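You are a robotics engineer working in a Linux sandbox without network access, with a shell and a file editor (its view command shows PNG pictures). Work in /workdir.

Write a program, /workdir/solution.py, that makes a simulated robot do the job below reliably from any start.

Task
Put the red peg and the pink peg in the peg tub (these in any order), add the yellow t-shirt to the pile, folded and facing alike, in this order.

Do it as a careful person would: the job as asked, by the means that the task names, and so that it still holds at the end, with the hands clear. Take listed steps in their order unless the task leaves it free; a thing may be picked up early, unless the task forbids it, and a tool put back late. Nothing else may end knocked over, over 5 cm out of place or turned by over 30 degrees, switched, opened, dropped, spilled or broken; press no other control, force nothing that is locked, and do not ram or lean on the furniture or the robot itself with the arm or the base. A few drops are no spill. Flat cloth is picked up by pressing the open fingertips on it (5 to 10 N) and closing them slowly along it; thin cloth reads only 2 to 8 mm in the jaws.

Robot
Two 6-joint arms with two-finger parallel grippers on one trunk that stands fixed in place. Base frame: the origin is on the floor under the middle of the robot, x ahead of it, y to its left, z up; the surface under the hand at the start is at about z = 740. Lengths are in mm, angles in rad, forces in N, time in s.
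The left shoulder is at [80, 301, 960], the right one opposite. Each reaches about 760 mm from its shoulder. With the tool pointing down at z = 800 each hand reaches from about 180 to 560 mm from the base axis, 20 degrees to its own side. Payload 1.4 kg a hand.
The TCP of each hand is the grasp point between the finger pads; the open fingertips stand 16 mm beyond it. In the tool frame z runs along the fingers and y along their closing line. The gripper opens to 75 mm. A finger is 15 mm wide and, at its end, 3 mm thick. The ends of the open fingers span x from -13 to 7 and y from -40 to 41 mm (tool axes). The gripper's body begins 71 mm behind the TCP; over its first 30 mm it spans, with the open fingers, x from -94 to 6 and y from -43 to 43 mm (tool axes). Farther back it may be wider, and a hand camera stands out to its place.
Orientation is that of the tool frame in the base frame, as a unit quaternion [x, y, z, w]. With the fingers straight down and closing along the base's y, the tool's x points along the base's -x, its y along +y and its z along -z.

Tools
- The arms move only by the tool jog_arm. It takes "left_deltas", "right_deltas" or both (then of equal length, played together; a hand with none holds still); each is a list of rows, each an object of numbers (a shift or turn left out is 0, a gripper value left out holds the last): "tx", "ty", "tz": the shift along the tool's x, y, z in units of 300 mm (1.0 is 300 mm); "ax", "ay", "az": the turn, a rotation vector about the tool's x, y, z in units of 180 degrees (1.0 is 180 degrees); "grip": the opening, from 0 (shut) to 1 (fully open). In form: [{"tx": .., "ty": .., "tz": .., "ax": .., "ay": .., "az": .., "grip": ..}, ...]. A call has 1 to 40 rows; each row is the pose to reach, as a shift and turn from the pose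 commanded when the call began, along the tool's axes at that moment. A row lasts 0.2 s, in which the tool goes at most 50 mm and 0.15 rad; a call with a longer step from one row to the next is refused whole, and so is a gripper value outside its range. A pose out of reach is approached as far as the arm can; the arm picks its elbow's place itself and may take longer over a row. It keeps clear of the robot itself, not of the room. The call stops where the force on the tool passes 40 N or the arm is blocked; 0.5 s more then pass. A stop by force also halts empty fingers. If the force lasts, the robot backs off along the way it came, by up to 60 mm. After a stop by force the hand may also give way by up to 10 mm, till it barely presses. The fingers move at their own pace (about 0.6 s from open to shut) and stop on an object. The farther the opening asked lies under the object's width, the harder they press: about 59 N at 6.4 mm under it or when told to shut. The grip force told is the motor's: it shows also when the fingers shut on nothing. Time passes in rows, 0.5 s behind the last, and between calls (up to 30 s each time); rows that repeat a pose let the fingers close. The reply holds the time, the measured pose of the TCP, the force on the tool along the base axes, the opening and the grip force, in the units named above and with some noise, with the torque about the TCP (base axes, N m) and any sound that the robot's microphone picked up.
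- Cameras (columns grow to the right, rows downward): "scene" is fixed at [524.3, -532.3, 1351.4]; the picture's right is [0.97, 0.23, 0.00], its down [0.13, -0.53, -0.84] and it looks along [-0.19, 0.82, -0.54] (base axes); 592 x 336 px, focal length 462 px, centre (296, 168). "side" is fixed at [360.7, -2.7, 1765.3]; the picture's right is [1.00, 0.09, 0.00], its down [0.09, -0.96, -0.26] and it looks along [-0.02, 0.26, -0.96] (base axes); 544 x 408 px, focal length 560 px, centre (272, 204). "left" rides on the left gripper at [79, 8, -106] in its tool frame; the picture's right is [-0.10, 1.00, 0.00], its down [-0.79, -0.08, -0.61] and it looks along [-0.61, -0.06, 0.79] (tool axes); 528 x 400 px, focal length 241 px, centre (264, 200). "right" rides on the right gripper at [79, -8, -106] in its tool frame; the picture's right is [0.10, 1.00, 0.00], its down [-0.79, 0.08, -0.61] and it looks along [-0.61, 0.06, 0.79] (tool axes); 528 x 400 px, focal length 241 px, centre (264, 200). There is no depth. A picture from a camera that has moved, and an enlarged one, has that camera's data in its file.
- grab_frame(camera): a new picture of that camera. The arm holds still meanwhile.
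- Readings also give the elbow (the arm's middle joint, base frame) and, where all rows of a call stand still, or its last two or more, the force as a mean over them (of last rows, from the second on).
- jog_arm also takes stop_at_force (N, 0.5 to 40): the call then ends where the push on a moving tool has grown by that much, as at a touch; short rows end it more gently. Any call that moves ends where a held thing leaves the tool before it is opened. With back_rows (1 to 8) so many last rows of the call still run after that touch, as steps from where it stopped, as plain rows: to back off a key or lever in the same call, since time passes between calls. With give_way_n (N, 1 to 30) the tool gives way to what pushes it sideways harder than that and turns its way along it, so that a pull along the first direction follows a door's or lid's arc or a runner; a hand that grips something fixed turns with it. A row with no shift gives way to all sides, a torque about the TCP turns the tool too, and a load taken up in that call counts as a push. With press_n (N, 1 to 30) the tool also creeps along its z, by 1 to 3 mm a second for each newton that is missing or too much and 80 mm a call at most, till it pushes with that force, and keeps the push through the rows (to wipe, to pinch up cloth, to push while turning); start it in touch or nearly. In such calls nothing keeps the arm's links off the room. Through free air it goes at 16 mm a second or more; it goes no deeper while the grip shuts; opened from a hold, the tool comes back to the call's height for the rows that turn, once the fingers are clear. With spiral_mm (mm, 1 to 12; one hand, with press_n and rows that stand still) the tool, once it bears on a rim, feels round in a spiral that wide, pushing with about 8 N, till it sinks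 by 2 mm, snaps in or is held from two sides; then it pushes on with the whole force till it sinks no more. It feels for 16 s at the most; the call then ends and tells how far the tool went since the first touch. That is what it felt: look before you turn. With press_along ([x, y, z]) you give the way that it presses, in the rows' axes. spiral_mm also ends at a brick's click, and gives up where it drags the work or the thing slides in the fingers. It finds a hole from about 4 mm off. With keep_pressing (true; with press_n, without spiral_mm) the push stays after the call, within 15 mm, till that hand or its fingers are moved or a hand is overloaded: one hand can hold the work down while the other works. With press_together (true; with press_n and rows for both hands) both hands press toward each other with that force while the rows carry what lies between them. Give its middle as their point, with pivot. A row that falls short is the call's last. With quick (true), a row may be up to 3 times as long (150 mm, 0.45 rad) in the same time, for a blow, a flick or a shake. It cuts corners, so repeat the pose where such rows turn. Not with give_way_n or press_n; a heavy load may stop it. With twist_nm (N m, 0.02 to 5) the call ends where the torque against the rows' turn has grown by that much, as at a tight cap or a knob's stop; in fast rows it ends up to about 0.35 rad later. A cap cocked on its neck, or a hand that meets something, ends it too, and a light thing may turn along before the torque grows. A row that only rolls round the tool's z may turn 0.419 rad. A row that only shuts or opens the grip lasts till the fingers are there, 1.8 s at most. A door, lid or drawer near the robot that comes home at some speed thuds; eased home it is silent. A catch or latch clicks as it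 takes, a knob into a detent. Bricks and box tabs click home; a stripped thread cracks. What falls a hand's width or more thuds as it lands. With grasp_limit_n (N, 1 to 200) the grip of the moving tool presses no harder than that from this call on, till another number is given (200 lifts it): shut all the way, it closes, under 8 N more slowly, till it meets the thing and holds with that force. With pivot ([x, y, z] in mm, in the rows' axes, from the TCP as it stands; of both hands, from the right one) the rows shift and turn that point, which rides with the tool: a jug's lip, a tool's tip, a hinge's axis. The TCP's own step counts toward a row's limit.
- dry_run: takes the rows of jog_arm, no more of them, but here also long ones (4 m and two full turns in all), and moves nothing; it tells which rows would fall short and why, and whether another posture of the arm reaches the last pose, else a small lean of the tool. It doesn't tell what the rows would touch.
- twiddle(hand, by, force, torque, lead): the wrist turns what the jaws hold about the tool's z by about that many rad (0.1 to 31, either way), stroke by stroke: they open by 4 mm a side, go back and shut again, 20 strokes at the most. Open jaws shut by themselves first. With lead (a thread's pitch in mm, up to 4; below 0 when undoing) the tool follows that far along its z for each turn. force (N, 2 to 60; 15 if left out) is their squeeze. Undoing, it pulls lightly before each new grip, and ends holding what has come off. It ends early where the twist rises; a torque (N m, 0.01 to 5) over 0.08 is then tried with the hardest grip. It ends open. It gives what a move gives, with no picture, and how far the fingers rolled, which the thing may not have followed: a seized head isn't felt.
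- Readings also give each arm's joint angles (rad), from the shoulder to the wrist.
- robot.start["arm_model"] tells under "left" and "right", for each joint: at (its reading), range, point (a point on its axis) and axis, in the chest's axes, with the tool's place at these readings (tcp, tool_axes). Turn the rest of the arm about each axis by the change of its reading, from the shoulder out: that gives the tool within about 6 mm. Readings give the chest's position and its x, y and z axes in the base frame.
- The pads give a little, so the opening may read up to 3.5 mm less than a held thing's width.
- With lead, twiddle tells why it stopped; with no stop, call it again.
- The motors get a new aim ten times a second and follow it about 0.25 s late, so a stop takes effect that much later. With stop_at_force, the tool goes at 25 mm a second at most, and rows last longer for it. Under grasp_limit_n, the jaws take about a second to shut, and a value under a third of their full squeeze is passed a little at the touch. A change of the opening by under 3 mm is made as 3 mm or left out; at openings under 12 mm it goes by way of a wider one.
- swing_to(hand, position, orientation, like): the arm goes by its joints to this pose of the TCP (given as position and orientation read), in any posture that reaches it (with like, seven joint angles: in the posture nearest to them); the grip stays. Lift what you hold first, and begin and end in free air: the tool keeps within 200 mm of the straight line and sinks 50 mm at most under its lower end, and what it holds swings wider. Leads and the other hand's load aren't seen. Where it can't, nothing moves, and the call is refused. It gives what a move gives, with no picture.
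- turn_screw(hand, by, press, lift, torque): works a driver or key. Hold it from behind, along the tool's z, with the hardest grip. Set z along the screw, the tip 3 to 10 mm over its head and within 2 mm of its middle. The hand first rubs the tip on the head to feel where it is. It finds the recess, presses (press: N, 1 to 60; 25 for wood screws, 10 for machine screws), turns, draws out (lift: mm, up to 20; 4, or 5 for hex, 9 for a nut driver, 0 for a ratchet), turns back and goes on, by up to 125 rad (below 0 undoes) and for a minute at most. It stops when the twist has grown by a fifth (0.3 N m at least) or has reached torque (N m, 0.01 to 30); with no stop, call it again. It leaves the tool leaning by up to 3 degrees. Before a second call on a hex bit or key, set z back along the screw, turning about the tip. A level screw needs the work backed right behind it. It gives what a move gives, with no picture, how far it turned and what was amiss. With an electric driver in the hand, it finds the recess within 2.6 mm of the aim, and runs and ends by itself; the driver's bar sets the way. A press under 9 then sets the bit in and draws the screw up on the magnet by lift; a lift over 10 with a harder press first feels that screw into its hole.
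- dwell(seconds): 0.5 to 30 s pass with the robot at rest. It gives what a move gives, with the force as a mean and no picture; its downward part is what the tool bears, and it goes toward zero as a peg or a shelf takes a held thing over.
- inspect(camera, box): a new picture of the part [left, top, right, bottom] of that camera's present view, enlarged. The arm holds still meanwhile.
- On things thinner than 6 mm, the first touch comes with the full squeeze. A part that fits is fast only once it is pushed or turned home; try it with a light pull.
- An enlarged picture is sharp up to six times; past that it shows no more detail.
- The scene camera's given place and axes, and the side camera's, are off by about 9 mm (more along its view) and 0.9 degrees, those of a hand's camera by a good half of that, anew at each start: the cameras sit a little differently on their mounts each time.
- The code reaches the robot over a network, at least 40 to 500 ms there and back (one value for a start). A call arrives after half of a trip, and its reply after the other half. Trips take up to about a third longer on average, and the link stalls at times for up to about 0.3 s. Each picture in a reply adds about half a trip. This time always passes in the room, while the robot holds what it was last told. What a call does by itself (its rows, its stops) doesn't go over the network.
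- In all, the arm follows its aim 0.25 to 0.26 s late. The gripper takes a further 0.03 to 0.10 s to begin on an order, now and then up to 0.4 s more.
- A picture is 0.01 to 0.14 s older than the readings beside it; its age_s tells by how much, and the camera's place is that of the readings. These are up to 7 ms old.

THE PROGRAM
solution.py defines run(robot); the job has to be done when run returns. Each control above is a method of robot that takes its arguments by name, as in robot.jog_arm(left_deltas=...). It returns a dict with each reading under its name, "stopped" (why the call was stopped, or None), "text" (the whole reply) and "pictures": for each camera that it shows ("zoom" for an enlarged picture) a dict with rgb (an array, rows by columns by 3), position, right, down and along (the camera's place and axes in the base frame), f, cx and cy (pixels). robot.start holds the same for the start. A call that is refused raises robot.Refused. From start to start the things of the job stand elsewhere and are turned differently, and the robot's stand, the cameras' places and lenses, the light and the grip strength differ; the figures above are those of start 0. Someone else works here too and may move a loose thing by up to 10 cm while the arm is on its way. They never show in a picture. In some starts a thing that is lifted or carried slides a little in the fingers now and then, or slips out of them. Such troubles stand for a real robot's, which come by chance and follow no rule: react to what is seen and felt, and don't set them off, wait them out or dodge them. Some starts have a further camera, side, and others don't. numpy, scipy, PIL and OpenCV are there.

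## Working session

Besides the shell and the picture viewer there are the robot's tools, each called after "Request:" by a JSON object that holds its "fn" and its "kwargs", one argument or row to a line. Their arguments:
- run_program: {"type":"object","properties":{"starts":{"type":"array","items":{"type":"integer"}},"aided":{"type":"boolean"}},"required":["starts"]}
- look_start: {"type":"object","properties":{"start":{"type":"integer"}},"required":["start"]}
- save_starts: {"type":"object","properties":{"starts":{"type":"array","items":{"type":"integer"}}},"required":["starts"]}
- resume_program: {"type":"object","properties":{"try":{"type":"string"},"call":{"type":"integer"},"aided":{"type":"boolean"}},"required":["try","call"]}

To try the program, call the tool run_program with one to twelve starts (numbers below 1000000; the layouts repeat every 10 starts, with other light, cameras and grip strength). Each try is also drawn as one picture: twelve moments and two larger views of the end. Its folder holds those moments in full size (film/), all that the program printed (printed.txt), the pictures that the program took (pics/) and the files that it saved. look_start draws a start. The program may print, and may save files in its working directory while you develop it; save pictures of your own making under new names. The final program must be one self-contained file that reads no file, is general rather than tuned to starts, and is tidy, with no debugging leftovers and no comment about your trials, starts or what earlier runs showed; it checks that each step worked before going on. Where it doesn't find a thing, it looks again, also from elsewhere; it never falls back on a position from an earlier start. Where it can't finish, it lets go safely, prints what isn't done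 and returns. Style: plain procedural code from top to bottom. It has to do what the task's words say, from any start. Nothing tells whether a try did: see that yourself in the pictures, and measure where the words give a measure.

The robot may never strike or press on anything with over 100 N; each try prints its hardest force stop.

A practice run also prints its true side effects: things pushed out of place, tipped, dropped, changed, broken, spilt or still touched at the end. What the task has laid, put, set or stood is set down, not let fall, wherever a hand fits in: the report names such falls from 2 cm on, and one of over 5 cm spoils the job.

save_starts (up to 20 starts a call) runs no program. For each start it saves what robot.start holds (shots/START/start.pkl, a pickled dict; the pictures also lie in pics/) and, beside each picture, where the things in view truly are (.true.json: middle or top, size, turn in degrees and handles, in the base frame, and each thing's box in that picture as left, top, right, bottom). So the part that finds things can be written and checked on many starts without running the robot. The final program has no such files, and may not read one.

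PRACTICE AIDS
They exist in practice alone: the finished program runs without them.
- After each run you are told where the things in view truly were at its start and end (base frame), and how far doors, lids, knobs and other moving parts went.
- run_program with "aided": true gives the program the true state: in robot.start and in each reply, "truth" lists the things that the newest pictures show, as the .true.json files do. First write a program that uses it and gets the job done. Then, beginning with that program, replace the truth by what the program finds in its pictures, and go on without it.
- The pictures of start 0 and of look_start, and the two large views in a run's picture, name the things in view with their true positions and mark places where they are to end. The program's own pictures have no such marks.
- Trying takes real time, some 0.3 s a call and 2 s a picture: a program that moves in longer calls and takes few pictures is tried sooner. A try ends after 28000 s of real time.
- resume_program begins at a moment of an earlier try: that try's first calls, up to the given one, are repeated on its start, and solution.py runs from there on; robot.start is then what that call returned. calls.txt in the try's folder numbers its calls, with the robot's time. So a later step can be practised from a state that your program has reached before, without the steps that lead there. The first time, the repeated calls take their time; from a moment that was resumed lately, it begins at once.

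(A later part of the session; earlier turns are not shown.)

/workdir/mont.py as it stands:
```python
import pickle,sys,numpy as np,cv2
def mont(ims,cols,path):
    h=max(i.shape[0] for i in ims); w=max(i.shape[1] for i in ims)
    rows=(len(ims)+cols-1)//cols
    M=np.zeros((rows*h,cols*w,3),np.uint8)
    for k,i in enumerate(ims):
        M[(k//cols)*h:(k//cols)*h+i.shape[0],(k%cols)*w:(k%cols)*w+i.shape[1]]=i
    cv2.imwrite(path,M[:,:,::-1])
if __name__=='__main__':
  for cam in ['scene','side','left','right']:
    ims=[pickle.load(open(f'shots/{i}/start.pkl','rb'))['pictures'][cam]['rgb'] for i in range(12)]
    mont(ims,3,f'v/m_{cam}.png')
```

```bash
cd /workdir && cat src/c_see.py
```

```text
# ---------------------------------------------------------------- pictures

def camera_pose(view, fix=None):
    """The place and axes of a view's camera; a hand's camera with its arm's correction."""
    if view["link"] is None:
        return view["place"], view["axes"]
    fix = arms[view["camera"]]["fix"] if fix is None else fix
    tip, R = corrected(view["link"], fix)
    return tip + R @ (view["place"] + fix[9:12] - TIP), R @ rotation(fix[6:9]) @ view["axes"]


def project(view, points):
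    place, axes = camera_pose(view)
    d = (points - place) @ axes
    return d[..., :2] / np.maximum(d[..., 2:], 1e-3) * view["f"] + view["centre"]


def on_plane(view, pixels, z, fix=None):
    """Where the pixels' rays meet the height z, and about how many mm a pixel spans there."""
    place, axes = camera_pose(view, fix)
    rays = np.c_[(pixels - view["centre"]) / view["f"], np.ones(len(pixels))] @ axes.T
    down = np.maximum(-rays[:, 2], 0.02)
    depth = (place[2] - z) / down
    span = depth * np.sqrt(np.linalg.norm(rays, axis=1) / down) / view["f"]
    return place[:2] + rays[:, :2] * depth[:, None], span


def hand_mask(view, opening):
    """The pixels of a hand camera that its own gripper covers."""
    mask = np.zeros(view["rgb"].shape[:2], np.uint8)
    tip, R = corrected(view["link"], arms[view["camera"]]["fix"])
    half = opening / 2
    parts = [[(x, s * y, z) for s in (-1, 1) for x, y, z in ((8, 70, -64), (-94, 70, -100), (20, 60, -90))]]
    for s in (-1, 1):
        parts.append([(x, s * (half + y), z) for x, y, z in
                      ((8, -2, 17), (8, 6, 17), (10, -3, -68), (10, 30, -52), (-35, -3, -68), (-14, -2, 17))])
    for part in parts:
        corners = project(view, tip + (np.array(part) - TIP) @ R.T)
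        cv2.fillConvexPoly(mask, cv2.convexHull(np.clip(corners, -3000, 3000).astype(np.int32)), 1)
    return mask > 0


def table_colour(view):
    """The colour of the bare table in this camera, which serves as its white."""
    grid = np.mgrid[260:740:10, -250:620:10].reshape(2, -1).T
    u, v = project(view, np.c_[grid, np.full(len(grid), TABLE)]).astype(int).T
    rows, columns = view["rgb"].shape[:2]
    inside = (u >= 0) & (u < columns) & (v >= 0) & (v < rows)
    colours = cv2.blur(view["rgb"], (3, 3))[v[inside], u[inside]] + 1.0
    colours = colours[(colours.min(1) > 0.6 * colours.max(1)) & (colours.max(1) < 250)]
    if len(colours) < 30:
        return np.array([1.03, 1.0, 0.85])
    colours = colours[colours.sum(1) >= np.median(colours.sum(1))]
    return np.median(colours / colours[:, 1:2], axis=0)


def colour_labels(rgb, white):
    image = cv2.GaussianBlur(rgb.astype(np.float32), (0, 0), 0.7) / white + 4
    a, b = np.log(image[..., 0] / image[..., 1]), np.log(image[..., 2] / image[..., 1])
    chroma, hue, light = np.hypot(a, b), np.degrees(np.arctan2(b, a)), image.max(2)
    labels = np.where(chroma < 0.38, BARE, OTHER).astype(np.uint8)
    for label, least, first, last in ((OTHER, 0.2, -160, -115), (YELLOW, 0.38, -100, -65), (GREEN, 0.5, -165, -125),
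                                      (RED, 0.38, -25, 14), (PINK, 0.25, 20, 50), (BLUE, 0.3, 115, 170)):
        labels[(chroma > least) & (hue > first) & (hue < last)] = label
    labels[light < 0.22 * np.percentile(light, 80)] = UNKNOWN
    return labels


def as_view(camera, picture):
    view = {"camera": camera, "rgb": picture["rgb"], "f": picture["f"], "link": None,
            "centre": np.array([picture["cx"], picture["cy"]]), "place": np.array(picture["position"], float),
            "axes": np.array([picture["right"], picture["down"], picture["along"]], float).T}
    if camera in HANDS:
        R = from_quaternion(now[camera + "_orientation"])
        view.update(link=chain(camera, joints(camera)), axes=R.T @ view["axes"],
                    place=(view["place"] - now[camera + "_position"]) @ R)
    if camera not in whites:
        whites[camera] = table_colour(view)
    view["labels"] = colour_labels(view["rgb"], whites[camera])
    if camera in HANDS:
        view["labels"][hand_mask(view, now[camera + "_grip_width"])] = UNKNOWN
    return view


def look(camera):
    if camera in HANDS:
        now.update(robot.dwell(seconds=0.5))
    reply = robot.grab_frame(camera=camera)
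    seen(reply)  #dev
    return as_view(camera, reply["pictures"][camera])


def look_from_above(hand, place, yaw, height=1000.0):
    """A view of a place on the table, with the hand's camera well above it and a little before it."""
    tip = at(np.asarray(place[:2]) - unit(yaw) * 0.15 * (height - TABLE), height)
    R = reaching(hand, tip, yaw)
    tip = tip - at(R[:2, 2] / -R[2, 2] * 0.6 * (height - TABLE), 0)
    go(hand, tip, reaching(hand, tip, yaw), 0.0)
    return look(hand)


def top_view(view, frame, box, z):
    """The labels on a 1 mm grid over box = (first u, last u, first v, last v) of a frame, at height z."""
    uv = np.moveaxis(np.mgrid[box[0]:box[1], box[2]:box[3]], 0, -1) + 0.5
    xy = to_base(frame, uv)
    pixels = project(view, np.dstack([xy, np.full(xy.shape[:2], z)])) - 0.5
    return cv2.remap(view["labels"], np.clip(pixels, -9, 9000).astype(np.float32), None, cv2.INTER_NEAREST)


def blobs(mask, bridge):
    """The connected parts of a mask, gaps and holes closed, as arrays of grid points; largest first."""
    kernel = cv2.getStructuringElement(cv2.MORPH_ELLIPSE, (bridge, bridge))
    closed = cv2.morphologyEx(mask.astype(np.uint8), cv2.MORPH_CLOSE, kernel)
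    found = []
    for contour in cv2.findContours(closed, cv2.RETR_EXTERNAL, cv2.CHAIN_APPROX_SIMPLE)[0]:
        if cv2.contourArea(contour) > 150:
            found.append(np.argwhere(cv2.drawContours(np.zeros_like(closed), [contour], 0, 1, -1)) + 0.5)
    return sorted(found, key=len, reverse=True)


def rectangle(points):
    """The smallest rectangle round the points, as (x, y, angle of its length, length, width)."""
    (x, y), (a, b), angle = cv2.minAreaRect(points.astype(np.float32))
    return np.array([x, y, wrap(angle + (90 if b > a else 0), 180), max(a, b), min(a, b)])


def find_things(view, label, z, bridge):
    """The patches of one colour on the table, as arrays of base (x, y)."""
    box = (180, 860, -260, 740)
    labels = top_view(view, np.zeros(3), box, z)
    return [points + [box[0], box[2]] for points in blobs(labels == label, bridge)]


def cloth_edge(view, most):
    """Pixels along which yellow meets the bare table."""
    labels, near = view["labels"], np.ones((3, 3), np.uint8)
    yellow, bare = (labels == YELLOW).astype(np.uint8), (labels == BARE).astype(np.uint8)
    yellow = cv2.morphologyEx(yellow, cv2.MORPH_OPEN, np.ones((5, 5), np.uint8))
    edge = (yellow & cv2.dilate(bare, near)) | (bare & cv2.dilate(yellow, near))
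    edge &= cv2.erode((labels == YELLOW).astype(np.uint8) | bare, np.ones((5, 5), np.uint8), borderValue=0)
    pixels = np.argwhere(edge)[:, ::-1] + 0.5
    return pixels[np.linspace(0, len(pixels) - 1, min(most, len(pixels))).astype(int)]


# ---------------------------------------------------------------- finding the shirt, calibration

def search_shirt(views):
    """The flat shirt's frame, roughly, from any views: the placing of the outline that covers most yellow."""
    box, cell = (40, 940, -500, 700), 10
    votes = 0
    for view in views:
        labels = top_view(view, np.zeros(3), box, CLOTH)
        votes = votes + cv2.resize((labels == YELLOW) - 0.5 * (labels == BARE), None, fx=1 / cell, fy=1 / cell,
                                   interpolation=cv2.INTER_AREA)
    best, middle = (0.0, None), np.array([225.0, 0.0])
    for angle in range(-180, 180, 5):
        shape = to_base(np.array([320, 320, angle]), OUTLINE - middle) / cell
        mask = cv2.fillPoly(np.zeros((64, 64), np.float32), [shape[:, ::-1].round().astype(np.int32)], 1)
        score = cv2.filter2D(np.clip(votes, -1, 1), -1, mask / mask.sum(), borderType=cv2.BORDER_CONSTANT)
        if score.max() > best[0]:
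            place = (np.array(np.unravel_index(score.argmax(), score.shape)) + 0.5) * cell + [box[0], box[2]]
            best = score.max(), np.r_[place - unit(angle) * middle[0], angle]
    return best[1] if best[0] > 0.5 else None


def shirt_edge(view, frame, most):
    """The cloth's edge pixels that lie near the outline in this frame, and are seen sharply."""
    pixels = cloth_edge(view, 2000)
    points, span = on_plane(view, pixels, CLOTH)
    pixels = pixels[(np.abs(offsets(to_frame(frame, points), OUTLINE)) < 25 + 15 * span) & (span < 3.2)]
    return pixels[np.linspace(0, len(pixels) - 1, min(most, len(pixels))).astype(int)]


def fit_shirt(views, frame, keep=None):
    """The shirt's frame fitted to the edges seen, and the share of them that it explains."""
    points = np.vstack([on_plane(v, shirt_edge(v, frame, 300), CLOTH)[0] for v in views])
    if keep is not None:
        points = points[keep(to_frame(frame, points))]
    if len(points) < 40:
        return frame, 0.0
    frame = robust_fit(lambda f: offsets(to_frame(f, points), OUTLINE), frame, np.array([50, 50, 15]),
                       (30, 20, 12, 8, 5, 3, 3))
    return frame, float(np.mean(np.abs(offsets(to_frame(frame, points), OUTLINE)) < 7))


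def find_fingertips(views):
    """The open fingertips in the tool frame and in the picture: they alone stay dark in all views."""
    light = np.max([cv2.GaussianBlur(v["rgb"].max(2) / np.percentile(v["rgb"].max(2), 80), (0, 0), 0.7)
                    for v in views], axis=0)
    points = np.array([[5.5, -40.2, 16], [5.5, 40.2, 16]])
    d = (points - views[0]["place"]) @ views[0]["axes"]
    found = []
    for u, v in (d[:, :2] / d[:, 2:] * views[0]["f"] + views[0]["centre"] - 25).astype(int):
        patch = light[v:v + 55, u:u + 50]
        dark = patch < (np.percentile(patch, 3) + np.percentile(patch, 80)) / 2
        _, parts, sizes, _ = cv2.connectedComponentsWithStats(dark.astype(np.uint8))
        rows, columns = np.nonzero(parts == 1 + sizes[1:, cv2.CC_STAT_AREA].argmax())
        found.append((u + columns[rows <= rows.min() + 1].mean() + 0.5, v + rows.min()))
    return points, np.array(found)


def calibration_views(frame):
    """Each hand looks at the shirt from high up and from where it will later work."""
    views = {}
    x, y = to_base(frame, (225, 0)) - [225, 0]
    for hand, s in SIDE.items():
        views[hand] = []
        for dx, dy, z, yaw, tilt, toward in ((60, 160, 990, -15, 10, None), (190, 110, 990, -90, 14, None),
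                                             (270, 210, 860, 10, 22, 10), (170, 60, 920, 45, 10, None),
                                             (60, -90, 860, -55, 27, -55)):
            tip = np.array([max(x + dx, 300), np.clip(y, -50, 110) + s * dy, z])
            go(hand, tip, reaching(hand, tip, s * yaw, tilt, None if toward is None else s * toward), 75.0)
            views[hand].append(look(hand))
        rest(hand)
    return views


def calibrate(views, frame):
    """Fit the joints' zero errors, the cameras' mounts and the shirt's frame so that all views agree."""
    edges = {h: [shirt_edge(v, frame, 90) for v in views[h]] for h in HANDS}
    tips = {h: find_fingertips(views[h]) for h in HANDS}

    def misfits(x):
        found = []
        for hand, fix in zip(HANDS, x[:24].reshape(2, 12)):
            for view, pixels in zip(views[hand], edges[hand]):
                points, span = on_plane(view, pixels, CLOTH, fix)
                found.append(offsets(to_frame(x[24:], points), OUTLINE) / (0.6 * span + 0.25))
            view = views[hand][0]
            d = (tips[hand][0] - view["place"] - fix[9:12]) @ rotation(fix[6:9]) @ view["axes"]
            found.append(np.tile((d[:, :2] / d[:, 2:] * view["f"] + view["centre"] - tips[hand][1]).ravel(), 12))
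        return found

    spread = np.repeat([0.012, 0.04, 0.008, 4.5], 3)
    x = robust_fit(lambda x: np.concatenate(misfits(x)), np.r_[np.zeros(24), frame],
                   np.r_[spread, spread, 30, 30, 8], (20, 12, 8, 5, 3, 2, 2, 2))
    errors = [np.median(np.abs(e)) for e in misfits(x) if len(e) > 20]
    say("calibration", np.round(errors, 1), x[24:].round(1), np.degrees(x[:6]).round(1), np.degrees(x[12:18]).round(1))  #dev
    if len(errors) < 9 or np.mean(np.array(errors) < 3) < 0.85:
        return None
    for hand, fix in zip(HANDS, x[:24].reshape(2, 12)):
        arms[hand]["fix"] = fix
        arms[hand]["aim"] = corrected(chain(hand, arms[hand]["q"]), fix)
    return x[24:]


def find_shirt_and_calibrate():
    views = [as_view(camera, picture) for camera, picture in robot.start["pictures"].items()]
    rest(*HANDS)
    for attempt in range(3):
        frame = search_shirt(views)
        if frame is not None:
            frame = calibrate(calibration_views(fit_shirt(views, frame)[0]), fit_shirt(views, frame)[0])
        if frame is not None:
            return frame
        views = [look("scene")]
        for hand, s in SIDE.items():
            views.append(look_from_above(hand, (440 + 30 * attempt, 80 + s * 80), -s * 70))
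            rest(hand)
    raise Failed("the flat yellow t-shirt was not found")
```

```bash
cd /workdir && cat src/d_pegs.py src/z_dev.py src/x1.py 2>/dev/null; cat x1.py; ls runs 2>/dev/null; ls -d */
```

```text
# ---------------------------------------------------------------- pegs

PEG_HEIGHT = 16.0
TUB_RIM = TABLE + 35
SEARCH_PLACES = ((360, 310), (560, 430), (360, 520), (520, 200), (400, 50))


def nearest(candidates, near):
    return min(candidates, key=lambda c: np.linalg.norm(c[:2] - near[:2])) if candidates else None


def see_peg(view, colour, near, z=TABLE + PEG_HEIGHT / 2):
    """The peg of this colour as a rectangle, along its middle line; None if it is not wholly in view."""
    pegs = []
    for points in find_things(view, colour, z, 9):
        spread, directions = np.linalg.eigh(np.cov(points.T))
        frame = np.r_[points.mean(0), wrap(heading(directions[:, 1]), 180)]
        u, v = to_frame(frame, points).T
        if 62 < np.ptp(u) < 105 and np.ptp(v) < 42:
            pegs.append(np.r_[to_base(frame, ((u.min() + u.max()) / 2, 0)), frame[2], np.ptp(u), np.ptp(v)])
    return nearest(pegs, near)


def see_tub(view, near):
    """The tub's rim as a rectangle, or None."""
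    tubs = [rectangle(points) for points in find_things(view, GREEN, TUB_RIM, 13) if len(points) > 8000]
    return nearest([t for t in tubs if 120 < t[3] < 175 and 72 < t[4] < 125], near)


def search(name, see, near, yaw, height):
    """Look where a thing was last seen, then from other places; gives the view and the thing."""
    for k, place in enumerate((near[:2], near[:2]) + SEARCH_PLACES):
        try:
            view = look_from_above("left", place, yaw + 35 * (k == 1), height if k == 0 else 980)
        except Failed:
            continue
        found = see(view, near)
        if found is None:
            found = see(look("scene"), near)
            if found is not None:
                view = look_from_above("left", found, yaw, 980)
                found = see(view, found)
        if found is not None:
            return view, found
    raise Failed(f"the {name} was not found")


def find_tub(near):
    return search("peg tub", see_tub, near, 70, 930)


def release_pose(tub, across):
    """The pose for letting go of a peg in the tub: as low as the fingers fit in over its near wall."""
    out = outward("left", tub)
    side = unit(tub[2] + 90) * np.sign(unit(tub[2] + 90) @ unit(out))
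    place, choices = tub[:2] + side * across, []
    for off in (0, -15, 15, -28, 28):
        for yaw in (tub[2] + off - 180, tub[2] + off, tub[2] + off + 180):
            if not -60 <= yaw - out <= 108:
                continue
            try:
                R = reaching("left", at(place, TABLE + 15), yaw)
            except Failed:
                continue
            roll = np.degrees(np.arctan2(R[:2, 2] @ side, -R[2, 2]))
            pitch = np.degrees(np.arcsin(-R[2, 0]))
            gap = 44 + across - 14 * np.cos(np.radians(roll))
            z = max(TABLE + 7 + 11 * abs(R[2, 1]),
                    TUB_RIM + 2 + 14 * np.sin(np.radians(roll)) - gap * np.tan(np.radians(70 - max(roll, 0))))
            choices.append((z + 0.15 * abs(off) + 0.25 * abs(pitch), at(place, z), R, pitch))
    if not choices:
        raise Failed("the peg tub is out of reach")
    return min(choices, key=lambda c: c[0])[1:]


def holds_peg():
    return 6 < now["left_grip_width"] < 30


def pick_peg(name, colour, near, pitch):
    """Take the peg by its middle, the tool pitched as it will be in the tub as far as there is room."""
    see = lambda view, near: see_peg(view, colour, near)
    peg = search(name, see, near, 0, 900)[1]
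    for _ in range(4):
        for tilt in np.arange(pitch, -25, -8):
            R = tool(peg[2], tilt)
            grip = at(peg[:2] + R[:2, 2] * 6, TABLE + 4)
            above = [(grip + UP * 110, R, 38.0), (grip + UP * 32, R, 38.0)]
            if is_clear({"left": above + [(grip, R, 38.0)]}):
                break
        else:
            raise Failed(f"the {name} is out of reach")
        move({"left": above[bool(np.linalg.norm(grip - arms["left"]["aim"][0]) < 60):]})
        settle(["left"])
        again = see(look("left"), peg)
        say(name, peg.round(), None if again is None else again.round())  #dev
        if again is None:
            peg = search(name, see, peg, 0, 900)[1]
        elif np.linalg.norm(again[:2] - peg[:2]) > 10 or abs(wrap(again[2] - peg[2], 180)) > 12:
            peg = again
        else:
            break
    else:
        return peg, False
    grip[:2] += (again[:2] - peg[:2]) @ R[:2, 1] * R[:2, 1]
    if move({"left": [(grip + UP * 24, R, None), (grip, R, None)]}, step=6):
        move({"left": [(None, None, 0.0)]}, grasp_limit_n=20)
    move({"left": [(grip + UP * 30, None, None), (grip + UP * 120, None, None)]}, step=30)
    return again, holds_peg()


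def place_peg(tub, across):
    """Carry the peg to the tub, see that the tub is still there, and set the peg down in it."""
    for _ in range(3):
        tip, R, _ = release_pose(tub, across)
        above = at(tip[:2] - unit(outward("left", tip)) * 45, 865)
        R_above = reaching("left", above, heading(-R[:2, 0]), np.degrees(np.arccos(-R[2, 2])), most=56)
        if not move({"left": [(above, R_above, None)]}, step=35) or not holds_peg():
            return tub, False
        again = see_tub(look("left"), tub)
        say("tub", tub.round(), None if again is None else again.round())  #dev
        if again is not None and np.linalg.norm(again[:2] - tub[:2]) < 15:
            break
        tub = find_tub(tub)[1]
    tip, R, _ = release_pose(tub, across)
    move({"left": [(at(tip, TUB_RIM + 35), R, None)]}, step=25)
    settle(["left"])
    move({"left": [(tip, R, None)]}, step=10)
    width = now["left_grip_width"]
    move({"left": [(None, None, width + 10), (None, None, None), (tip - R[:, 2] * 25 + UP * 15, None, None),
                   (above, R_above, None)]}, step=25, grasp_limit_n=200)
    return tub, True


def is_in_tub(view, colour, tub):
    labels = top_view(view, tub[:3], (-68, 68, -44, 44), TABLE + 20)
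    return (labels == colour).sum() > 150


def put_pegs_in_tub():
    """Gives the names of the pegs that are not in the tub."""
    tub = find_tub(np.array(SEARCH_PLACES[1], float))[1]
    missing = []
    for name, colour, across in (("red peg", RED, 14), ("pink peg", PINK, -9)):
        peg = np.array(SEARCH_PLACES[0], float)
        try:
            for _ in range(5):
                peg, held = pick_peg(name, colour, peg, release_pose(tub, across)[2])
                if held:
                    tub = place_peg(tub, across)[0]
                    view, tub = find_tub(tub)
                    if is_in_tub(view, colour, tub):
                        break
            else:
                missing.append(name)
        except Failed as reason:
            print(reason)
            missing.append(name)
    return missing


import time, pickle, traceback
T0=time.time(); LOG=open('log.txt','w',buffering=1); NP=[0]; TRUTH={}
np.set_printoptions(suppress=True,linewidth=200)
import builtins
def say(*a): builtins.print(*a,file=LOG)
print=say
def trace(paths):
    import sys
    s=f"  {sys._getframe(2).f_code.co_name}:{sys._getframe(2).f_lineno} t={now['time']} r={time.time()-T0:.0f}"
    for h in paths:
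        p=pose(h)[0]; s+=f" |{h[0]} {p.round().astype(int)} e{(p-arms[h]['aim'][0]).round().astype(int)} F{np.round(now[h+'_force']).astype(int)} w{now[h+'_grip_width']}"
    say(s,now['stopped'] or '')
    for l in now['text'].split('\n'):
        if l and not l.startswith(('time','left_','right_','chest','left joints','right joints','truth','stops so far','stopped')): say('    >',l[:300])
def seen(reply):
    for t in reply.get('truth',[]): TRUTH[t['name']]=t
_as_view=as_view
def as_view(camera,picture):
    v=_as_view(camera,picture); NP[0]+=1
    c,R=camera_pose(v); pickle.dump(dict(v,place=c,axes=R,link=None,raw={k:v[k] for k in('place','axes','link')},truth=dict(TRUTH)),open(f'view{NP[0]:03d}_{camera}.pkl','wb')); say(f'  view{NP[0]:03d}_{camera}')
    return v
def shirt_truth():
    t=TRUTH.get('yellow t-shirt')
    if t: say('   truth',np.array(t['own_corners']).astype(int).tolist(),t['neck'],t['top_z'])
def run(the_robot):
    global robot
    robot=the_robot; seen(robot.start)
    try: main()
    except Exception: say(traceback.format_exc())
def main():
    set_up_arms()
    frame=find_shirt_and_calibrate()
    tub=None
    say(put_pegs_in_tub())
    for place,yaw,tilt in (((330,frame[1]+215),0,0),((520,frame[1]+300),0,22),((420,frame[1]+210),-88,30)):
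        R=tool(yaw,tilt); go('left',at(place,758),R,30.); settle(['left']); move({'left':[(at(place,741),R,None)]},step=5)
        for f in (3,6,9,12):
            move({'left':[(None,None,None,f)]}); a=arms['left']
            say('     dq',np.degrees(joints('left')-a['q']).round(2),'lead',a['lead'].round(1),now['left_torque'])
        move({'left':[(at(place,790),R,None)]})
    rest('left')
002_start7
003_start0
004_start0
005_start10
006_start10
007_start10
008_start0
008_start10
008_start12
008_start19
008_start2
008_start9
009_start1
009_start10
009_start11
009_start12
009_start16
009_start3
009_start7
009_start8
010_start0
010_start3
010_start4
010_start7
011_start21
011_start22
011_start24
011_start26
011_start28
011_start29
__pycache__/
pics/
runs/
shots/
src/
start0/
v/cat: x1.py: No such file or directory
```

```bash
cd /workdir && ls runs/011_start22 runs/011_start22/* | head -80; cat runs/011_start22/log.txt | cut -c1-200 | head -120
```

```text
runs/011_start22/calls.txt
runs/011_start22/film.png
runs/011_start22/log.txt
runs/011_start22/printed.txt
runs/011_start22/solution.py
runs/011_start22/view001_scene.pkl
runs/011_start22/view002_right.pkl
runs/011_start22/view003_left.pkl
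runs/011_start22/view004_side.pkl
runs/011_start22/view005_left.pkl
runs/011_start22/view006_left.pkl
runs/011_start22/view007_left.pkl
runs/011_start22/view008_left.pkl
runs/011_start22/view009_left.pkl
runs/011_start22/view010_right.pkl
runs/011_start22/view011_right.pkl
runs/011_start22/view012_right.pkl
runs/011_start22/view013_right.pkl
runs/011_start22/view014_right.pkl
runs/011_start22/view015_left.pkl
runs/011_start22/view016_left.pkl
runs/011_start22/view017_left.pkl
runs/011_start22/view018_left.pkl
runs/011_start22/view019_left.pkl
runs/011_start22/view020_left.pkl
runs/011_start22/view021_left.pkl
runs/011_start22/view022_left.pkl
runs/011_start22/view023_left.pkl
runs/011_start22/view024_left.pkl
runs/011_start22/view025_left.pkl
runs/011_start22/view026_left.pkl
runs/011_start22/view027_left.pkl
runs/011_start22/view028_left.pkl
runs/011_start22/view029_left.pkl
runs/011_start22/view030_left.pkl
runs/011_start22/view031_left.pkl
runs/011_start22/view032_left.pkl
runs/011_start22/view033_left.pkl
runs/011_start22/view034_left.pkl
runs/011_start22/view035_left.pkl
runs/011_start22/view036_left.pkl
runs/011_start22/view037_left.pkl
runs/011_start22/view038_left.pkl
runs/011_start22/view039_left.pkl
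runs/011_start22/view040_left.pkl
runs/011_start22/view041_left.pkl
runs/011_start22/view042_left.pkl
runs/011_start22/view043_left.pkl
runs/011_start22/view044_left.pkl
runs/011_start22/view045_left.pkl
runs/011_start22/view046_left.pkl
runs/011_start22/view047_left.pkl
runs/011_start22/view048_left.pkl
runs/011_start22/view049_left.pkl
runs/011_start22/view050_left.pkl
runs/011_start22/view051_left.pkl
runs/011_start22/view052_left.pkl
runs/011_start22/view053_left.pkl
runs/011_start22/view054_left.pkl
runs/011_start22/view055_left.pkl
runs/011_start22/view056_left.pkl
runs/011_start22/view057_left.pkl
runs/011_start22/view058_left.pkl
runs/011_start22/view059_left.pkl
runs/011_start22/view060_left.pkl
runs/011_start22/view061_left.pkl
runs/011_start22/view062_left.pkl
runs/011_start22/view063_left.pkl
runs/011_start22/view064_left.pkl

runs/011_start22:
calls.txt
film
film.png
log.txt
pics
printed.txt
solution.py
view001_scene.pkl
view002_right.pkl
  view001_scene
  view002_right
  view003_left
  view004_side
  rest:323 t=3.0 r=3 |l [268 361 927] e[-2  1 -3] F[-1 -2  3] w75.0 |r [ 270 -362  929] e[ 0 -2 -1] F[-6  1 -2] w75.0 
  go:312 t=5.3 r=6 |l [319 214 990] e[ 1 -4  0] F[-7  3 -4] w75.0 
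  view005_left
  go:312 t=10.2 r=11 |l [448 167 988] e[ 1 -1 -2] F[-8  5 -4] w75.0 
  view006_left
  go:312 t=15.8 r=17 |l [522 269 854] e[-6  1 -6] F[-7  1  1] w75.0 
  view007_left
  go:312 t=19.6 r=21 |l [427 120 916] e[ 0  2 -4] F[ 9 -2  2] w75.0 
  view008_left
  go:312 t=25.1 r=27 |l [315 -32 858] e[-3  0 -2] F[0 0 4] w75.0 
  view009_left
  rest:323 t=30.1 r=33 |l [272 362 928] e[ 2  2 -2] F[-5 -2 -2] w75.0 
  go:312 t=32.5 r=34 |r [320 -99 989] e[ 2  4 -1] F[-7 -4 -5] w75.0 
  view010_right
  go:312 t=37.5 r=39 |r [449 -54 990] e[ 1 -2  0] F[-11 -10  -8] w75.0 
  view011_right
  go:312 t=43.1 r=45 |r [ 525 -153  860] e[-2 -1  0] F[-1  0  4] w75.0 
  view012_right
  go:312 t=47.2 r=48 |r [427  -3 912] e[-1 -1 -8] F[ 2  0 -3] w75.0 
  view013_right
  go:312 t=52.9 r=54 |r [317 143 856] e[-1 -5 -4] F[-3 -6  1] w75.0 
  view014_right
  rest:323 t=58.5 r=59 |r [ 272 -362  926] e[ 2 -2 -4] F[-6  3 -3] w75.0 
calibration [0.5 0.7 0.9 1.2 0.7 0.4 1.2 1.  1.5 1.3 3.2 0.6] [240.7  49.4   0.3] [ 0.1 -0.7  0.8  2.9  0.4  1.2] [ 0.1 -0.3  1.   1.3 -0.9 -0.5]
  go:312 t=62.0 r=62 |l [533 399 931] e[7 1 1] F[-13  -4  -5] w0.0 
  view015_left
  go:312 t=67.4 r=71 |l [333 309 897] e[-3 -1 -3] F[8 0 2] w0.0 
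  view016_left
  pick_peg:681 t=71.3 r=75 |l [276 282 773] e[-12  -1  -3] F[1 1 3] w38.1 
  settle:300 t=72.3 r=76 |l [289 281 771] e[ 1 -2 -5] F[0 0 1] w38.1 
  settle:300 t=73.3 r=77 |l [289 282 771] e[ 0  0 -5] F[ 0 -1 -3] w38.1 
  settle:300 t=74.3 r=78 |l [287 283 773] e[-1  0 -3] F[ 3  0 -5] w38.1 
  view017_left
red peg [288. 283.  -4.  81.  18.] [292. 282.   1.  88.  24.]
  pick_peg:694 t=78.2 r=81 |l [296 282 755] e[ 8 -1 11] F[ 1 -1  4] w38.1 
  pick_peg:695 t=80.6 r=83 |l [297 283 754] e[ 9  0 10] F[-1  0  4] w15.9 
  pick_peg:696 t=82.2 r=86 |l [296 283 864] e[8 0 0] F[ 0  0 -4] w15.9 
  place_peg:706 t=87.1 r=93 |l [670 488 869] e[ 0 -2  4] F[-14  -5  -1] w15.9 
  view018_left
tub [699. 502. -87. 124. 109.] [697. 507. -88. 137.  88.]
  place_peg:714 t=91.3 r=99 |l [713 504 812] e[1 1 2] F[-17  -5   0] w15.9 
  settle:300 t=92.6 r=100 |l [711 501 803] e[-2 -2 -7] F[10  5  1] w15.9 
  settle:300 t=93.6 r=102 |l [705 499 788] e[ -7  -4 -22] F[14  7 -1] w15.9 
  settle:300 t=94.6 r=103 |l [708 500 796] e[ -5  -2 -14] F[17  7 -3] w15.9 
  place_peg:716 t=96.6 r=105 |l [723 507 802] e[11  4 47] F[-5 -1  4] w15.9 
  place_peg:718 t=99.4 r=108 |l [669 488 855] e[ -1  -2 -10] F[13  5 -1] w26.1 
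  go:312 t=101.6 r=110 |l [590 447 942] e[ 7  2 12] F[-15  -4  -5] w0.0 
  view019_left
  go:312 t=107.3 r=114 |l [332 309 898] e[-4 -1 -2] F[7 0 0] w0.0 
  view020_left
  pick_peg:681 t=111.4 r=118 |l [281 242 774] e[-14   1  -2] F[1 1 3] w38.1 
  settle:300 t=112.4 r=119 |l [295 240 772] e[-1 -1 -4] F[-4  2  2] w38.1 
  settle:300 t=113.4 r=119 |l [299 239 773] e[ 4 -2 -3] F[-5  1  1] w38.1 
  settle:300 t=114.5 r=120 |l [296 241 774] e[ 1  0 -2] F[-5  2  0] w38.1 
  view021_left
pink peg [295. 241.  -3.  82.  23.] None
  go:312 t=118.0 r=123 |l [278 243 902] e[7 2 2] F[ 1  1 -3] w0.0 
  view022_left
  pick_peg:681 t=121.7 r=126 |l [283 248 776] e[-13   4   0] F[ 0 -2  3] w38.1 
  settle:300 t=122.6 r=127 |l [300 245 773] e[ 3  1 -3] F[-2 -2  2] w38.1 
  settle:300 t=123.7 r=127 |l [300 244 773] e[ 4  0 -3] F[-4  0  1] w38.1 
  settle:300 t=124.7 r=128 |l [297 245 774] e[ 0  1 -2] F[-4  0  1] w38.1 
  view023_left
pink peg [296. 244.  -3.  83.  22.] None
  go:312 t=128.1 r=132 |l [279 243 903] e[ 7 -1  3] F[ 1  1 -4] w0.0 
  view024_left
  pick_peg:681 t=131.8 r=136 |l [283 250 774] e[-15   7  -2] F[ 0 -2  3] w38.1 
  settle:300 t=132.8 r=137 |l [299 245 771] e[ 1  2 -5] F[-3  1  2] w38.1 
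  settle:300 t=133.8 r=138 |l [305 243 773] e[ 8  0 -3] F[-6  1  1] w38.1 
  settle:300 t=134.8 r=139 |l [299 244 774] e[ 2  0 -2] F[-4  2  0] w38.1 
  view025_left
pink peg [297. 244.  -3.  83.  23.] None
  go:312 t=138.2 r=143 |l [281 242 901] e[ 8 -1  1] F[ 1  2 -4] w0.0 
  view026_left
  pick_peg:681 t=142.0 r=148 |l [282 247 776] e[-14   4   0] F[ 0 -1  2] w38.1 
  settle:300 t=143.0 r=149 |l [298 244 773] e[ 1  1 -3] F[-4  1  3] w38.1 
  settle:300 t=144.0 r=150 |l [297 244 773] e[ 1  0 -3] F[-6  1  2] w38.1 
  settle:300 t=145.0 r=151 |l [299 243 774] e[ 2  0 -2] F[-5  1  1] w38.1 
  view027_left
pink peg [296. 243.  -3.  83.  23.] None
  go:312 t=148.4 r=154 |l [281 240 903] e[ 9 -3  3] F[ 2  2 -4] w0.0 
  view028_left
  go:312 t=151.9 r=160 |l [274 242 903] e[ 1 -1  3] F[-7  3 -2] w0.0 
  view029_left
  pick_peg:681 t=155.7 r=166 |l [286 248 773] e[-11   5  -3] F[ 1 -1  3] w38.1 
  settle:300 t=156.7 r=167 |l [300 245 770] e[ 3  1 -6] F[5 0 0] w38.1 
  settle:300 t=157.7 r=168 |l [300 243 770] e[ 3  0 -6] F[ 5  0 -3] w38.1 
  settle:300 t=158.7 r=169 |l [299 244 775] e[ 2  1 -1] F[ 4 -1 -4] w38.1 
  view030_left
pink peg [297. 244.  -3.  84.  23.] None
  go:312 t=162.2 r=173 |l [279 242 901] e[ 6 -2  1] F[ 1  2 -3] w0.0 
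  view031_left
  pick_peg:681 t=165.9 r=178 |l [284 246 774] e[-14   3  -2] F[1 0 3] w38.1 
  settle:300 t=166.9 r=179 |l [300 243 772] e[ 2  1 -4] F[0 0 1] w38.1 
  settle:300 t=167.9 r=181 |l [301 243 771] e[ 3  0 -5] F[-2  1 -1] w38.1 
  settle:300 t=168.9 r=181 |l [297 243 772] e[-1  0 -4] F[-3  1 -2] w38.1 
  view032_left
pink peg [297. 243.  -3.  83.  22.] None
  go:312 t=172.4 r=186 |l [281 241 900] e[ 8 -1  0] F[ 1  1 -4] w0.0 
  view033_left
  pick_peg:681 t=176.2 r=191 |l [282 248 773] e[-15   4  -3] F[ 0 -1  3] w38.1 
  settle:300 t=177.2 r=193 |l [297 245 771] e[ 1  1 -5] F[-1 -1  1] w38.1 
  settle:300 t=178.2 r=194 |l [298 244 771] e[ 2  1 -5] F[-1  0 -3] w38.1 
  settle:300 t=179.3 r=195 |l [298 244 773] e[ 2  0 -3] F[-2  0 -4] w38.1 
  view034_left
pink peg [296. 244.  -3.  83.  22.] None
  go:312 t=182.8 r=199 |l [279 242 902] e[ 6 -2  2] F[ 1  2 -3] w0.0 
  view035_left
  pick_peg:681 t=186.8 r=204 |l [282 248 776] e[-15   4   0] F[ 0 -1  3] w38.1 
  settle:300 t=187.8 r=206 |l [297 245 773] e[ 0  1 -3] F[-6  0  2] w38.1 
  settle:300 t=188.8 r=207 |l [302 244 774] e[ 5  0 -2] F[-6  1  2] w38.1 
  settle:300 t=189.8 r=208 |l [300 244 775] e[ 3  0 -1] F[-7  1  1] w38.1 
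  view036_left
pink peg [297. 244.  -3.  82.  23.] None
  go:312 t=193.3 r=213 |l [281 243 901] e[ 8 -1  1] F[ 0  2 -3] w0.0 
  view037_left
```

```bash
cd /workdir && cat pv.py rv.py; cat lib.py | head -150
```

```text
import sys,glob,cv2,numpy as np
from mont import mont
# pv.py rundir cols scale pattern...
d=sys.argv[1]; cols=int(sys.argv[2]); sc=float(sys.argv[3])
fs=[]
for p in sys.argv[4:]: fs+=sorted(glob.glob(f'runs/{d}*/{p}.png' if '/' in p else f'runs/{d}*/pics/{p}.png'))
fs=[f for f in fs if '/pics/000_' not in f or '000' in ''.join(sys.argv[4:])]
ims=[]
for f in fs:
    im=cv2.resize(cv2.imread(f),None,fx=sc,fy=sc,interpolation=cv2.INTER_CUBIC if sc>1 else cv2.INTER_AREA)
    cv2.putText(im,f.split('/')[1][:14]+' '+f.split('/')[-1][:-4],(4,14),0,0.5,(255,255,255),1)
    ims.append(im[:,:,::-1])
mont(ims,cols,'v/p.png'); print(len(ims))
import sys,glob,cv2
from rect import *
from mont import mont
d=sys.argv[1]; cols=int(sys.argv[2]); res=float(sys.argv[3])
fs=[]
for p in sys.argv[4:]: fs+=sorted(glob.glob(f'runs/{d}*/pics/{p}.png'))
ims=[]
for f in fs:
    im=rect(load(f),res=res,x=(180,760),y=(-250,350) if len(sys.argv[3])>3 else (-300,700))
    cv2.putText(im,f.split('/')[1][:14]+' '+f.split('/')[-1][:-4],(30,28),0,0.5,(255,0,255),1); ims.append(im)
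mont(ims,cols,'v/p.png')
import time, pickle
import numpy as np, cv2
from scipy.spatial.transform import Rotation as Rot
R0=np.diag([-1.,1,-1]); TIP=np.array([3.,0,16])
S={'t0':time.time()}; HANDS=('left','right')
BASE={'left':np.array([60.,300]),'right':np.array([60.,-300])}
LOG=open('log.txt','w',buffering=1)
import builtins
def print(*a): builtins.print(*a,file=LOG)
def rot(axis,a):
    return Rot.from_rotvec(np.array(axis,float)*a).as_matrix()
def tool(yaw,tilt=0,tdir=None):
    tdir=yaw if tdir is None else tdir
    yaw,tilt,tdir=np.radians([yaw,tilt,tdir])
    return rot([np.sin(tdir),-np.cos(tdir),0],tilt)@rot([0,0,1],yaw)@R0
def radial(h,p):
    d=np.array(p[:2])-BASE[h]; return np.degrees(np.arctan2(d[1],d[0]))
def pose(h):
    r=S['r']; R=Rot.from_quat(r[h+'_orientation']).as_matrix(); return np.array(r[h+'_position'])+R@TIP,R
def note(r,tag=''):
    if 'left_position' in r: S['r']=r
    if tag:
        print(f"{tag} t={r['time']} real={time.time()-S['t0']:.0f}",r['stopped'] or '',*[f"| {h[0]} {np.round(pose(h)[0]).astype(int)} F{np.round(r[h+'_force']).astype(int)} w{r[h+'_grip_width']}" for h in HANDS])
        for l in r['text'].split('\n'):
            if l and not l.startswith(('time','left_','right_','chest','left joints','right joints','truth','stops so far','stopped')): print('    >',l[:400])
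    return r
def row(p0,Ra,p,R,g=None):
    d=Ra.T@((p-R@TIP)-(p0-Ra@TIP))/300; a=Rot.from_matrix(Ra.T@R).as_rotvec()/np.pi
    o=dict(zip(('tx','ty','tz','ax','ay','az'),map(float,np.r_[d,a])))
    if g is not None: o['grip']=float(np.clip(g/75,0,1))
    return o
C={}
def init(robot):
    note(robot.start if 'left_position' in robot.start else robot.dwell(seconds=0.5),'start')
    for h in HANDS: C[h]=pose(h)
def paths(W,step,turn):
    hs=list(W); path={h:[] for h in hs}; prev={h:C[h] for h in hs}
    for k in range(len(W[hs[0]])):
        n=1; T={}
        for h in hs:
            p,R,g=W[h][k]; p=prev[h][0] if p is None else np.array(p,float); R=prev[h][1] if R is None else R
            rv=Rot.from_matrix(R@prev[h][1].T).as_rotvec(); T[h]=(p,R,g,rv)
            n=max(n,int(np.ceil(np.linalg.norm(p-prev[h][0])/step)),int(np.ceil(np.linalg.norm(rv)/turn)))
        for h in hs:
            p,R,g,rv=T[h]
            for i in range(1,n+1):
                path[h].append((prev[h][0]+(p-prev[h][0])*i/n,Rot.from_rotvec(rv*i/n).as_matrix()@prev[h][1],g))
            prev[h]=(p,R)
    return path
def go(robot,tag='',step=44,turn=0.14,**kw):
    hs=[h for h in HANDS if h in kw]; path=paths({h:kw.pop(h) for h in hs},step,turn)
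    N=len(path[hs[0]])
    for a in range(0,N,40):
        r=robot.jog_arm(**{h+'_deltas':[row(*C[h],*w) for w in path[h][a:a+40]] for h in hs},**kw)
        note(r,tag)
        for h in hs:
            C[h]=path[h][a:a+40][-1][:2]
            p,R=pose(h)
            if r['stopped'] or 'out of reach' in r['text']: C[h]=(p,R)
        if r['stopped']: break
    return r
def dry(robot,tag,**kw):
    path=paths(kw,150,0.5)
    r=robot.dry_run(**{h+'_deltas':[row(*C[h],*w) for w in path[h]] for h in path})
    print('dry',tag,len(list(path.values())[0]),r['text'])
def snap(robot,*cams):
    for c in cams: r=robot.grab_frame(camera=c)
    for t in r.get('truth',[]):
        if 'yellow' in t['name']: print('   shirt',np.array(t['own_corners']).astype(int).tolist(),t['neck'],t['top_z']); S['shirt']=t
    return r
def shirt0(robot):
    for t in robot.start['truth']:
        if 'yellow' in t['name']:
            c=np.array(t['own_corners']); return (c[0,:2]+c[1,:2])/2
IDS={(340.3, 323.5, 950.0): 0, (263.9, 329.1, 1020.9): 1, (270.1, 330.8, 1031.9): 2, (266.9, 351.7, 1006.7): 3, (330.1, 432.8, 950.9): 4, (280.5, 368.5, 1022.7): 5, (300.0, 358.8, 950.3): 6, (157.2, 542.2, 1003.1): 7, (287.7, 308.5, 1016.9): 8, (288.4, 332.7, 949.4): 9, (257.4, 301.7, 979.8): 10, (273.3, 408.9, 980.8): 11, (249.9, 308.1, 949.8): 12, (301.6, 418.7, 998.6): 13, (288.3, 357.3, 1011.5): 14, (317.9, 345.4, 991.9): 15, (272.9, 342.0, 1019.3): 16, (276.6, 416.6, 949.9): 17, (262.4, 377.3, 949.1): 18, (275.0, 406.6, 949.2): 19}

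def v3(p,z): return np.array([p[0],p[1],z],float)
def unit(a): a=np.radians(a); return np.array([np.cos(a),np.sin(a)])
def lean(h,p):
    d=np.linalg.norm(np.array(p[:2])-BASE[h])+0.25*max(0,p[2]-780)
    return float(np.clip((d-460)/4.5,15,45))
def touch(robot,xy,depth=12):
    # xy: hand -> place of the tip; hands hover near 765
    e0={h:pose(h)[0]-C[h][0] for h in xy}
    xy={h:xy[h]-20*C[h][1][:2,2] for h in xy}
    z={h:742-e0[h][2]-depth for h in xy}
    for k in range(3):
        go(robot,'down',step=6,**{h:[(v3(xy[h]-.8*e0[h][:2],z[h]),None,None)] for h in xy})
        pen={h:pose(h)[0][2]-C[h][0][2]-e0[h][2] for h in xy}
        if all(p>depth-5 for p in pen.values()): break
        z={h:C[h][0][2]-max(0,depth-pen[h]) for h in xy}
def pinch(robot,G,w=44,out=10,follow=1,look=True,high=830,low=760):
    # G: hand -> (point of the edge, inward unit vector, R)
    mid={h:e+n*(w/2-out) for h,(e,n,R) in G.items()}
    go(robot,'hover',**{h:[(v3(mid[h],high),G[h][2],w),(v3(mid[h]-14*G[h][2][:2,2],low),G[h][2],w)] for h in G})
    touch(robot,mid)
    if look: snap(robot,*G)
    go(robot,'shut',**{h:[(C[h][0]+v3(follow*G[h][1]*w/2*f,0),None,g) for f,g in ((.5,w*.6),(1,0))] for h in G})
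    if look: snap(robot,*G)
    return {h:pose(h)[0] for h in G}
def away(robot):
    go(robot,'away',left=[((200,520,950),tool(20),75)],right=[((200,-320,950),tool(0),75)])
    return snap(robot,'side')
```

```bash
cd /workdir && cat e7.py
```

```text
Q=dict(zip(HANDS,(1,-1)))
def slide(robot,goal=(245,45)):
    c=np.array(S['shirt']['own_corners'])[:,:2]; o=(c[0]+c[1])/2; d=np.array(goal)-o
    p={h:o+[210,q*115] for h,q in Q.items()}
    go(robot,'hover',**{h:[(v3(p[h],z),tool(-q*40,25),20) for z in (830,760)] for h,q in Q.items()})
    touch(robot,p,depth=8)
    go(robot,'slide',step=15,**{h:[(C[h][0]+v3(d+[0,q*4]+d/np.linalg.norm(d)*8,0),None,None)] for h,q in Q.items()})
    go(robot,'up',**{h:[(pose(h)[0]+[0,0,90],None,None)] for h in Q}); snap(robot,'side')
def side(robot,s,half=92,uh=28,yh0=48,th0=27,yh1=70,th1=40,us=312,ys0=15,ys1=15,end=140,k=.95,w=44,out=6,comb=45,zc=765,short=20):
    hs,hh=('left','right') if s>0 else ('right','left')
    c=np.array(S['shirt']['own_corners'])[:,:2]; hem=c[1 if s>0 else 0]; sl=c[2 if s>0 else 3]
    a=np.degrees(np.arctan2(*(sl-hem)[::-1]))-s*13.9; U=unit(a); V=unit(a+s*90); o=hem-V*166.5
    P=lambda u,v: o+u*U+v*V
    e=P(us,205+(us-250)*47/97)
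    nh=unit(a+s*yh0-s*90); eh=P(uh-8,166.5)
    got=pinch(robot,{hs:(e,unit(a+s*ys0-s*90),tool(a+s*ys0,lean(hs,v3(e,760))+5)),hh:(eh,nh,tool(a+s*yh0,th0))},w=w,out=out,look=False)
    g={h:((got[h][:2]-o)@U,(got[h][:2]-o)@V) for h in got}; print('got',np.round(list(g.values())).tolist())
    W={hs:[],hh:[]}
    for f in np.linspace(0,1,9)[1:]:
        an=np.radians(f*end)
        d=g[hs][1]-half; p=v3(P(g[hs][0],half+d*np.cos(an)),748+k*d*np.sin(an))
        W[hs].append((p,tool(a+s*ys0-s*f*(ys0+ys1),lean(hs,p)+5*(1-f)),0))
        d=g[hh][1]-half; W[hh].append((v3(P(g[hh][0],half+d*np.cos(an)),748+k*d*np.sin(an)),tool(a+s*(yh0+(yh1-yh0)*f),th0+(th1-th0)*min(1,2*f)),0))
    go(robot,'fold',step=30,**W)
    go(robot,'open',**{hh:[(None,None,40),(C[hh][0]+[0,0,20]+v3(-V*8,0),None,40),(C[hh][0]+v3(-V*90,90),None,None)]})
    d=g[hs][1]-half-short; p=v3(P(g[hs][0],half-d),zc+5); p2=v3(P(g[hs][0],half-d-comb),zc)
    R=tool(a-s*ys1,lean(hs,p2)+3)
    go(robot,'lay',step=25,**{hs:[(p,R,0)]}); snap(robot,hs)
    go(robot,'comb',step=20,**{hs:[(p,R,20),(p2,R,20),(p2+v3(-U*20,40),R,20),(p2+v3(-U*50,90),R,20)]})
    away(robot)
def half(robot,lift=220,v=62,comb=35):
    t=S['shirt']; c=np.array(t['own_corners'])[:,:2]; o=(c[0]+c[1])/2; nk=np.array(t['neck'][:2])
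    a=np.degrees(np.arctan2(*(nk-o)[::-1])); U=unit(a); V=unit(a+90); o=nk-U*435
    got=pinch(robot,{h:(o+V*q*v,U,tool(a-q*88,30)) for h,q in Q.items()},w=50,out=10,low=785)
    go(robot,'lift',step=25,**{h:[(v3(got[h][:2]+U*du,740+z),None,0) for du,z in((0,60),(0,140),(10,lift))] for h in Q})
    snap(robot,'side'); nk=np.array(S['shirt']['neck'][:2]); L=(nk-o)@U-10-45; print('L',L)
    go(robot,'fold',step=25,**{h:[(v3(o+V*q*v+U*du,z),tool(a-q*yw,tl),0) for du,z,yw,tl in((L-190,935,88,33),(L-110,900,80,38),(L-40,840,72,40),(L,790,68,40))] for h,q in Q.items()})
    snap(robot,'left','right','side')
    go(robot,'comb',step=20,**{h:[(None,None,25),(C[h][0]+v3(U*comb,-8),tool(a-q*60,42),25),(C[h][0]+v3(U*comb+V*q*20,40),None,25),(C[h][0]+v3(V*q*60,90),None,25)] for h,q in Q.items()})
    away(robot); snap(robot,'scene')
def carry(robot,w=64,t0=10):
    t=S['shirt']; nk=np.array(t['neck'][:2]); cen=np.array(t['centre'][:2]); a=0; U=unit(a)
    e=np.array([nk[0]-215,cen[1]])
    h='left'
    got=pinch(robot,{h:(e,U,tool(a-90,t0,0))},w=w,out=12,low=795)[h]
    pile=[t for t in robot.start['truth'] if 'blue' in t['name']][0]; b=pile['yaw']+90; B=unit(b); pc=np.array(pile['centre'][:2])
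    W=[(v3(got[:2]+U*du,740+z),tool(a-90,tl,td),0) for du,z,tl,td in((5,50,10,0),(30,130,15,-10),(70,210,20,-20),(70,280,22,-30))]
    go(robot,'lift',step=25,left=W); snap(robot,'scene','right')
    far=pc+B*125; p0=C[h][0][:2]; W=[]
    for f in np.linspace(0,1,9)[1:]:
        p=p0+(far-p0)*f; p=p-unit(radial(h,p))*60*np.sin(np.pi*f)
        W.append((v3(p,1025),tool(a-90+f*(b-a+180),20+15*f**3,radial(h,p)*(1-f**3)+b*f**3),0))
    go(robot,'turn',step=25,turn=.1,left=W); snap(robot,'scene','side')
    W=[(v3(pc+B*du,z),tool(b+90,tl,b),0) for du,z,tl in((100,1000,35),(30,965,35),(-30,915,35),(-70,860,32),(-88,810,28))]
    go(robot,'lay',step=20,left=W); snap(robot,'scene','left')
    p=C[h][0]
    go(robot,'open',step=20,left=[(None,None,45),(p+v3(-B*25,10),None,45),(p+v3(-B*20,70),tool(b+90,10,b),45),(p+v3(B*20,130),None,45)])
    away(robot); snap(robot,'scene')
def run(robot):
    init(robot); S['shirt']=[t for t in robot.start['truth'] if 'yellow' in t['name']][0]
    i=IDS[tuple(robot.start['left_position'])]
    kw=[dict(),dict(short=35,comb=55),dict(us=325,w=38,short=25,zc=760)][i%3]; print(i,kw)
    slide(robot); side(robot,-1,**kw); side(robot,1,**{**kw,'zc':kw.get('zc',765)+8}); half(robot); carry(robot)
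```

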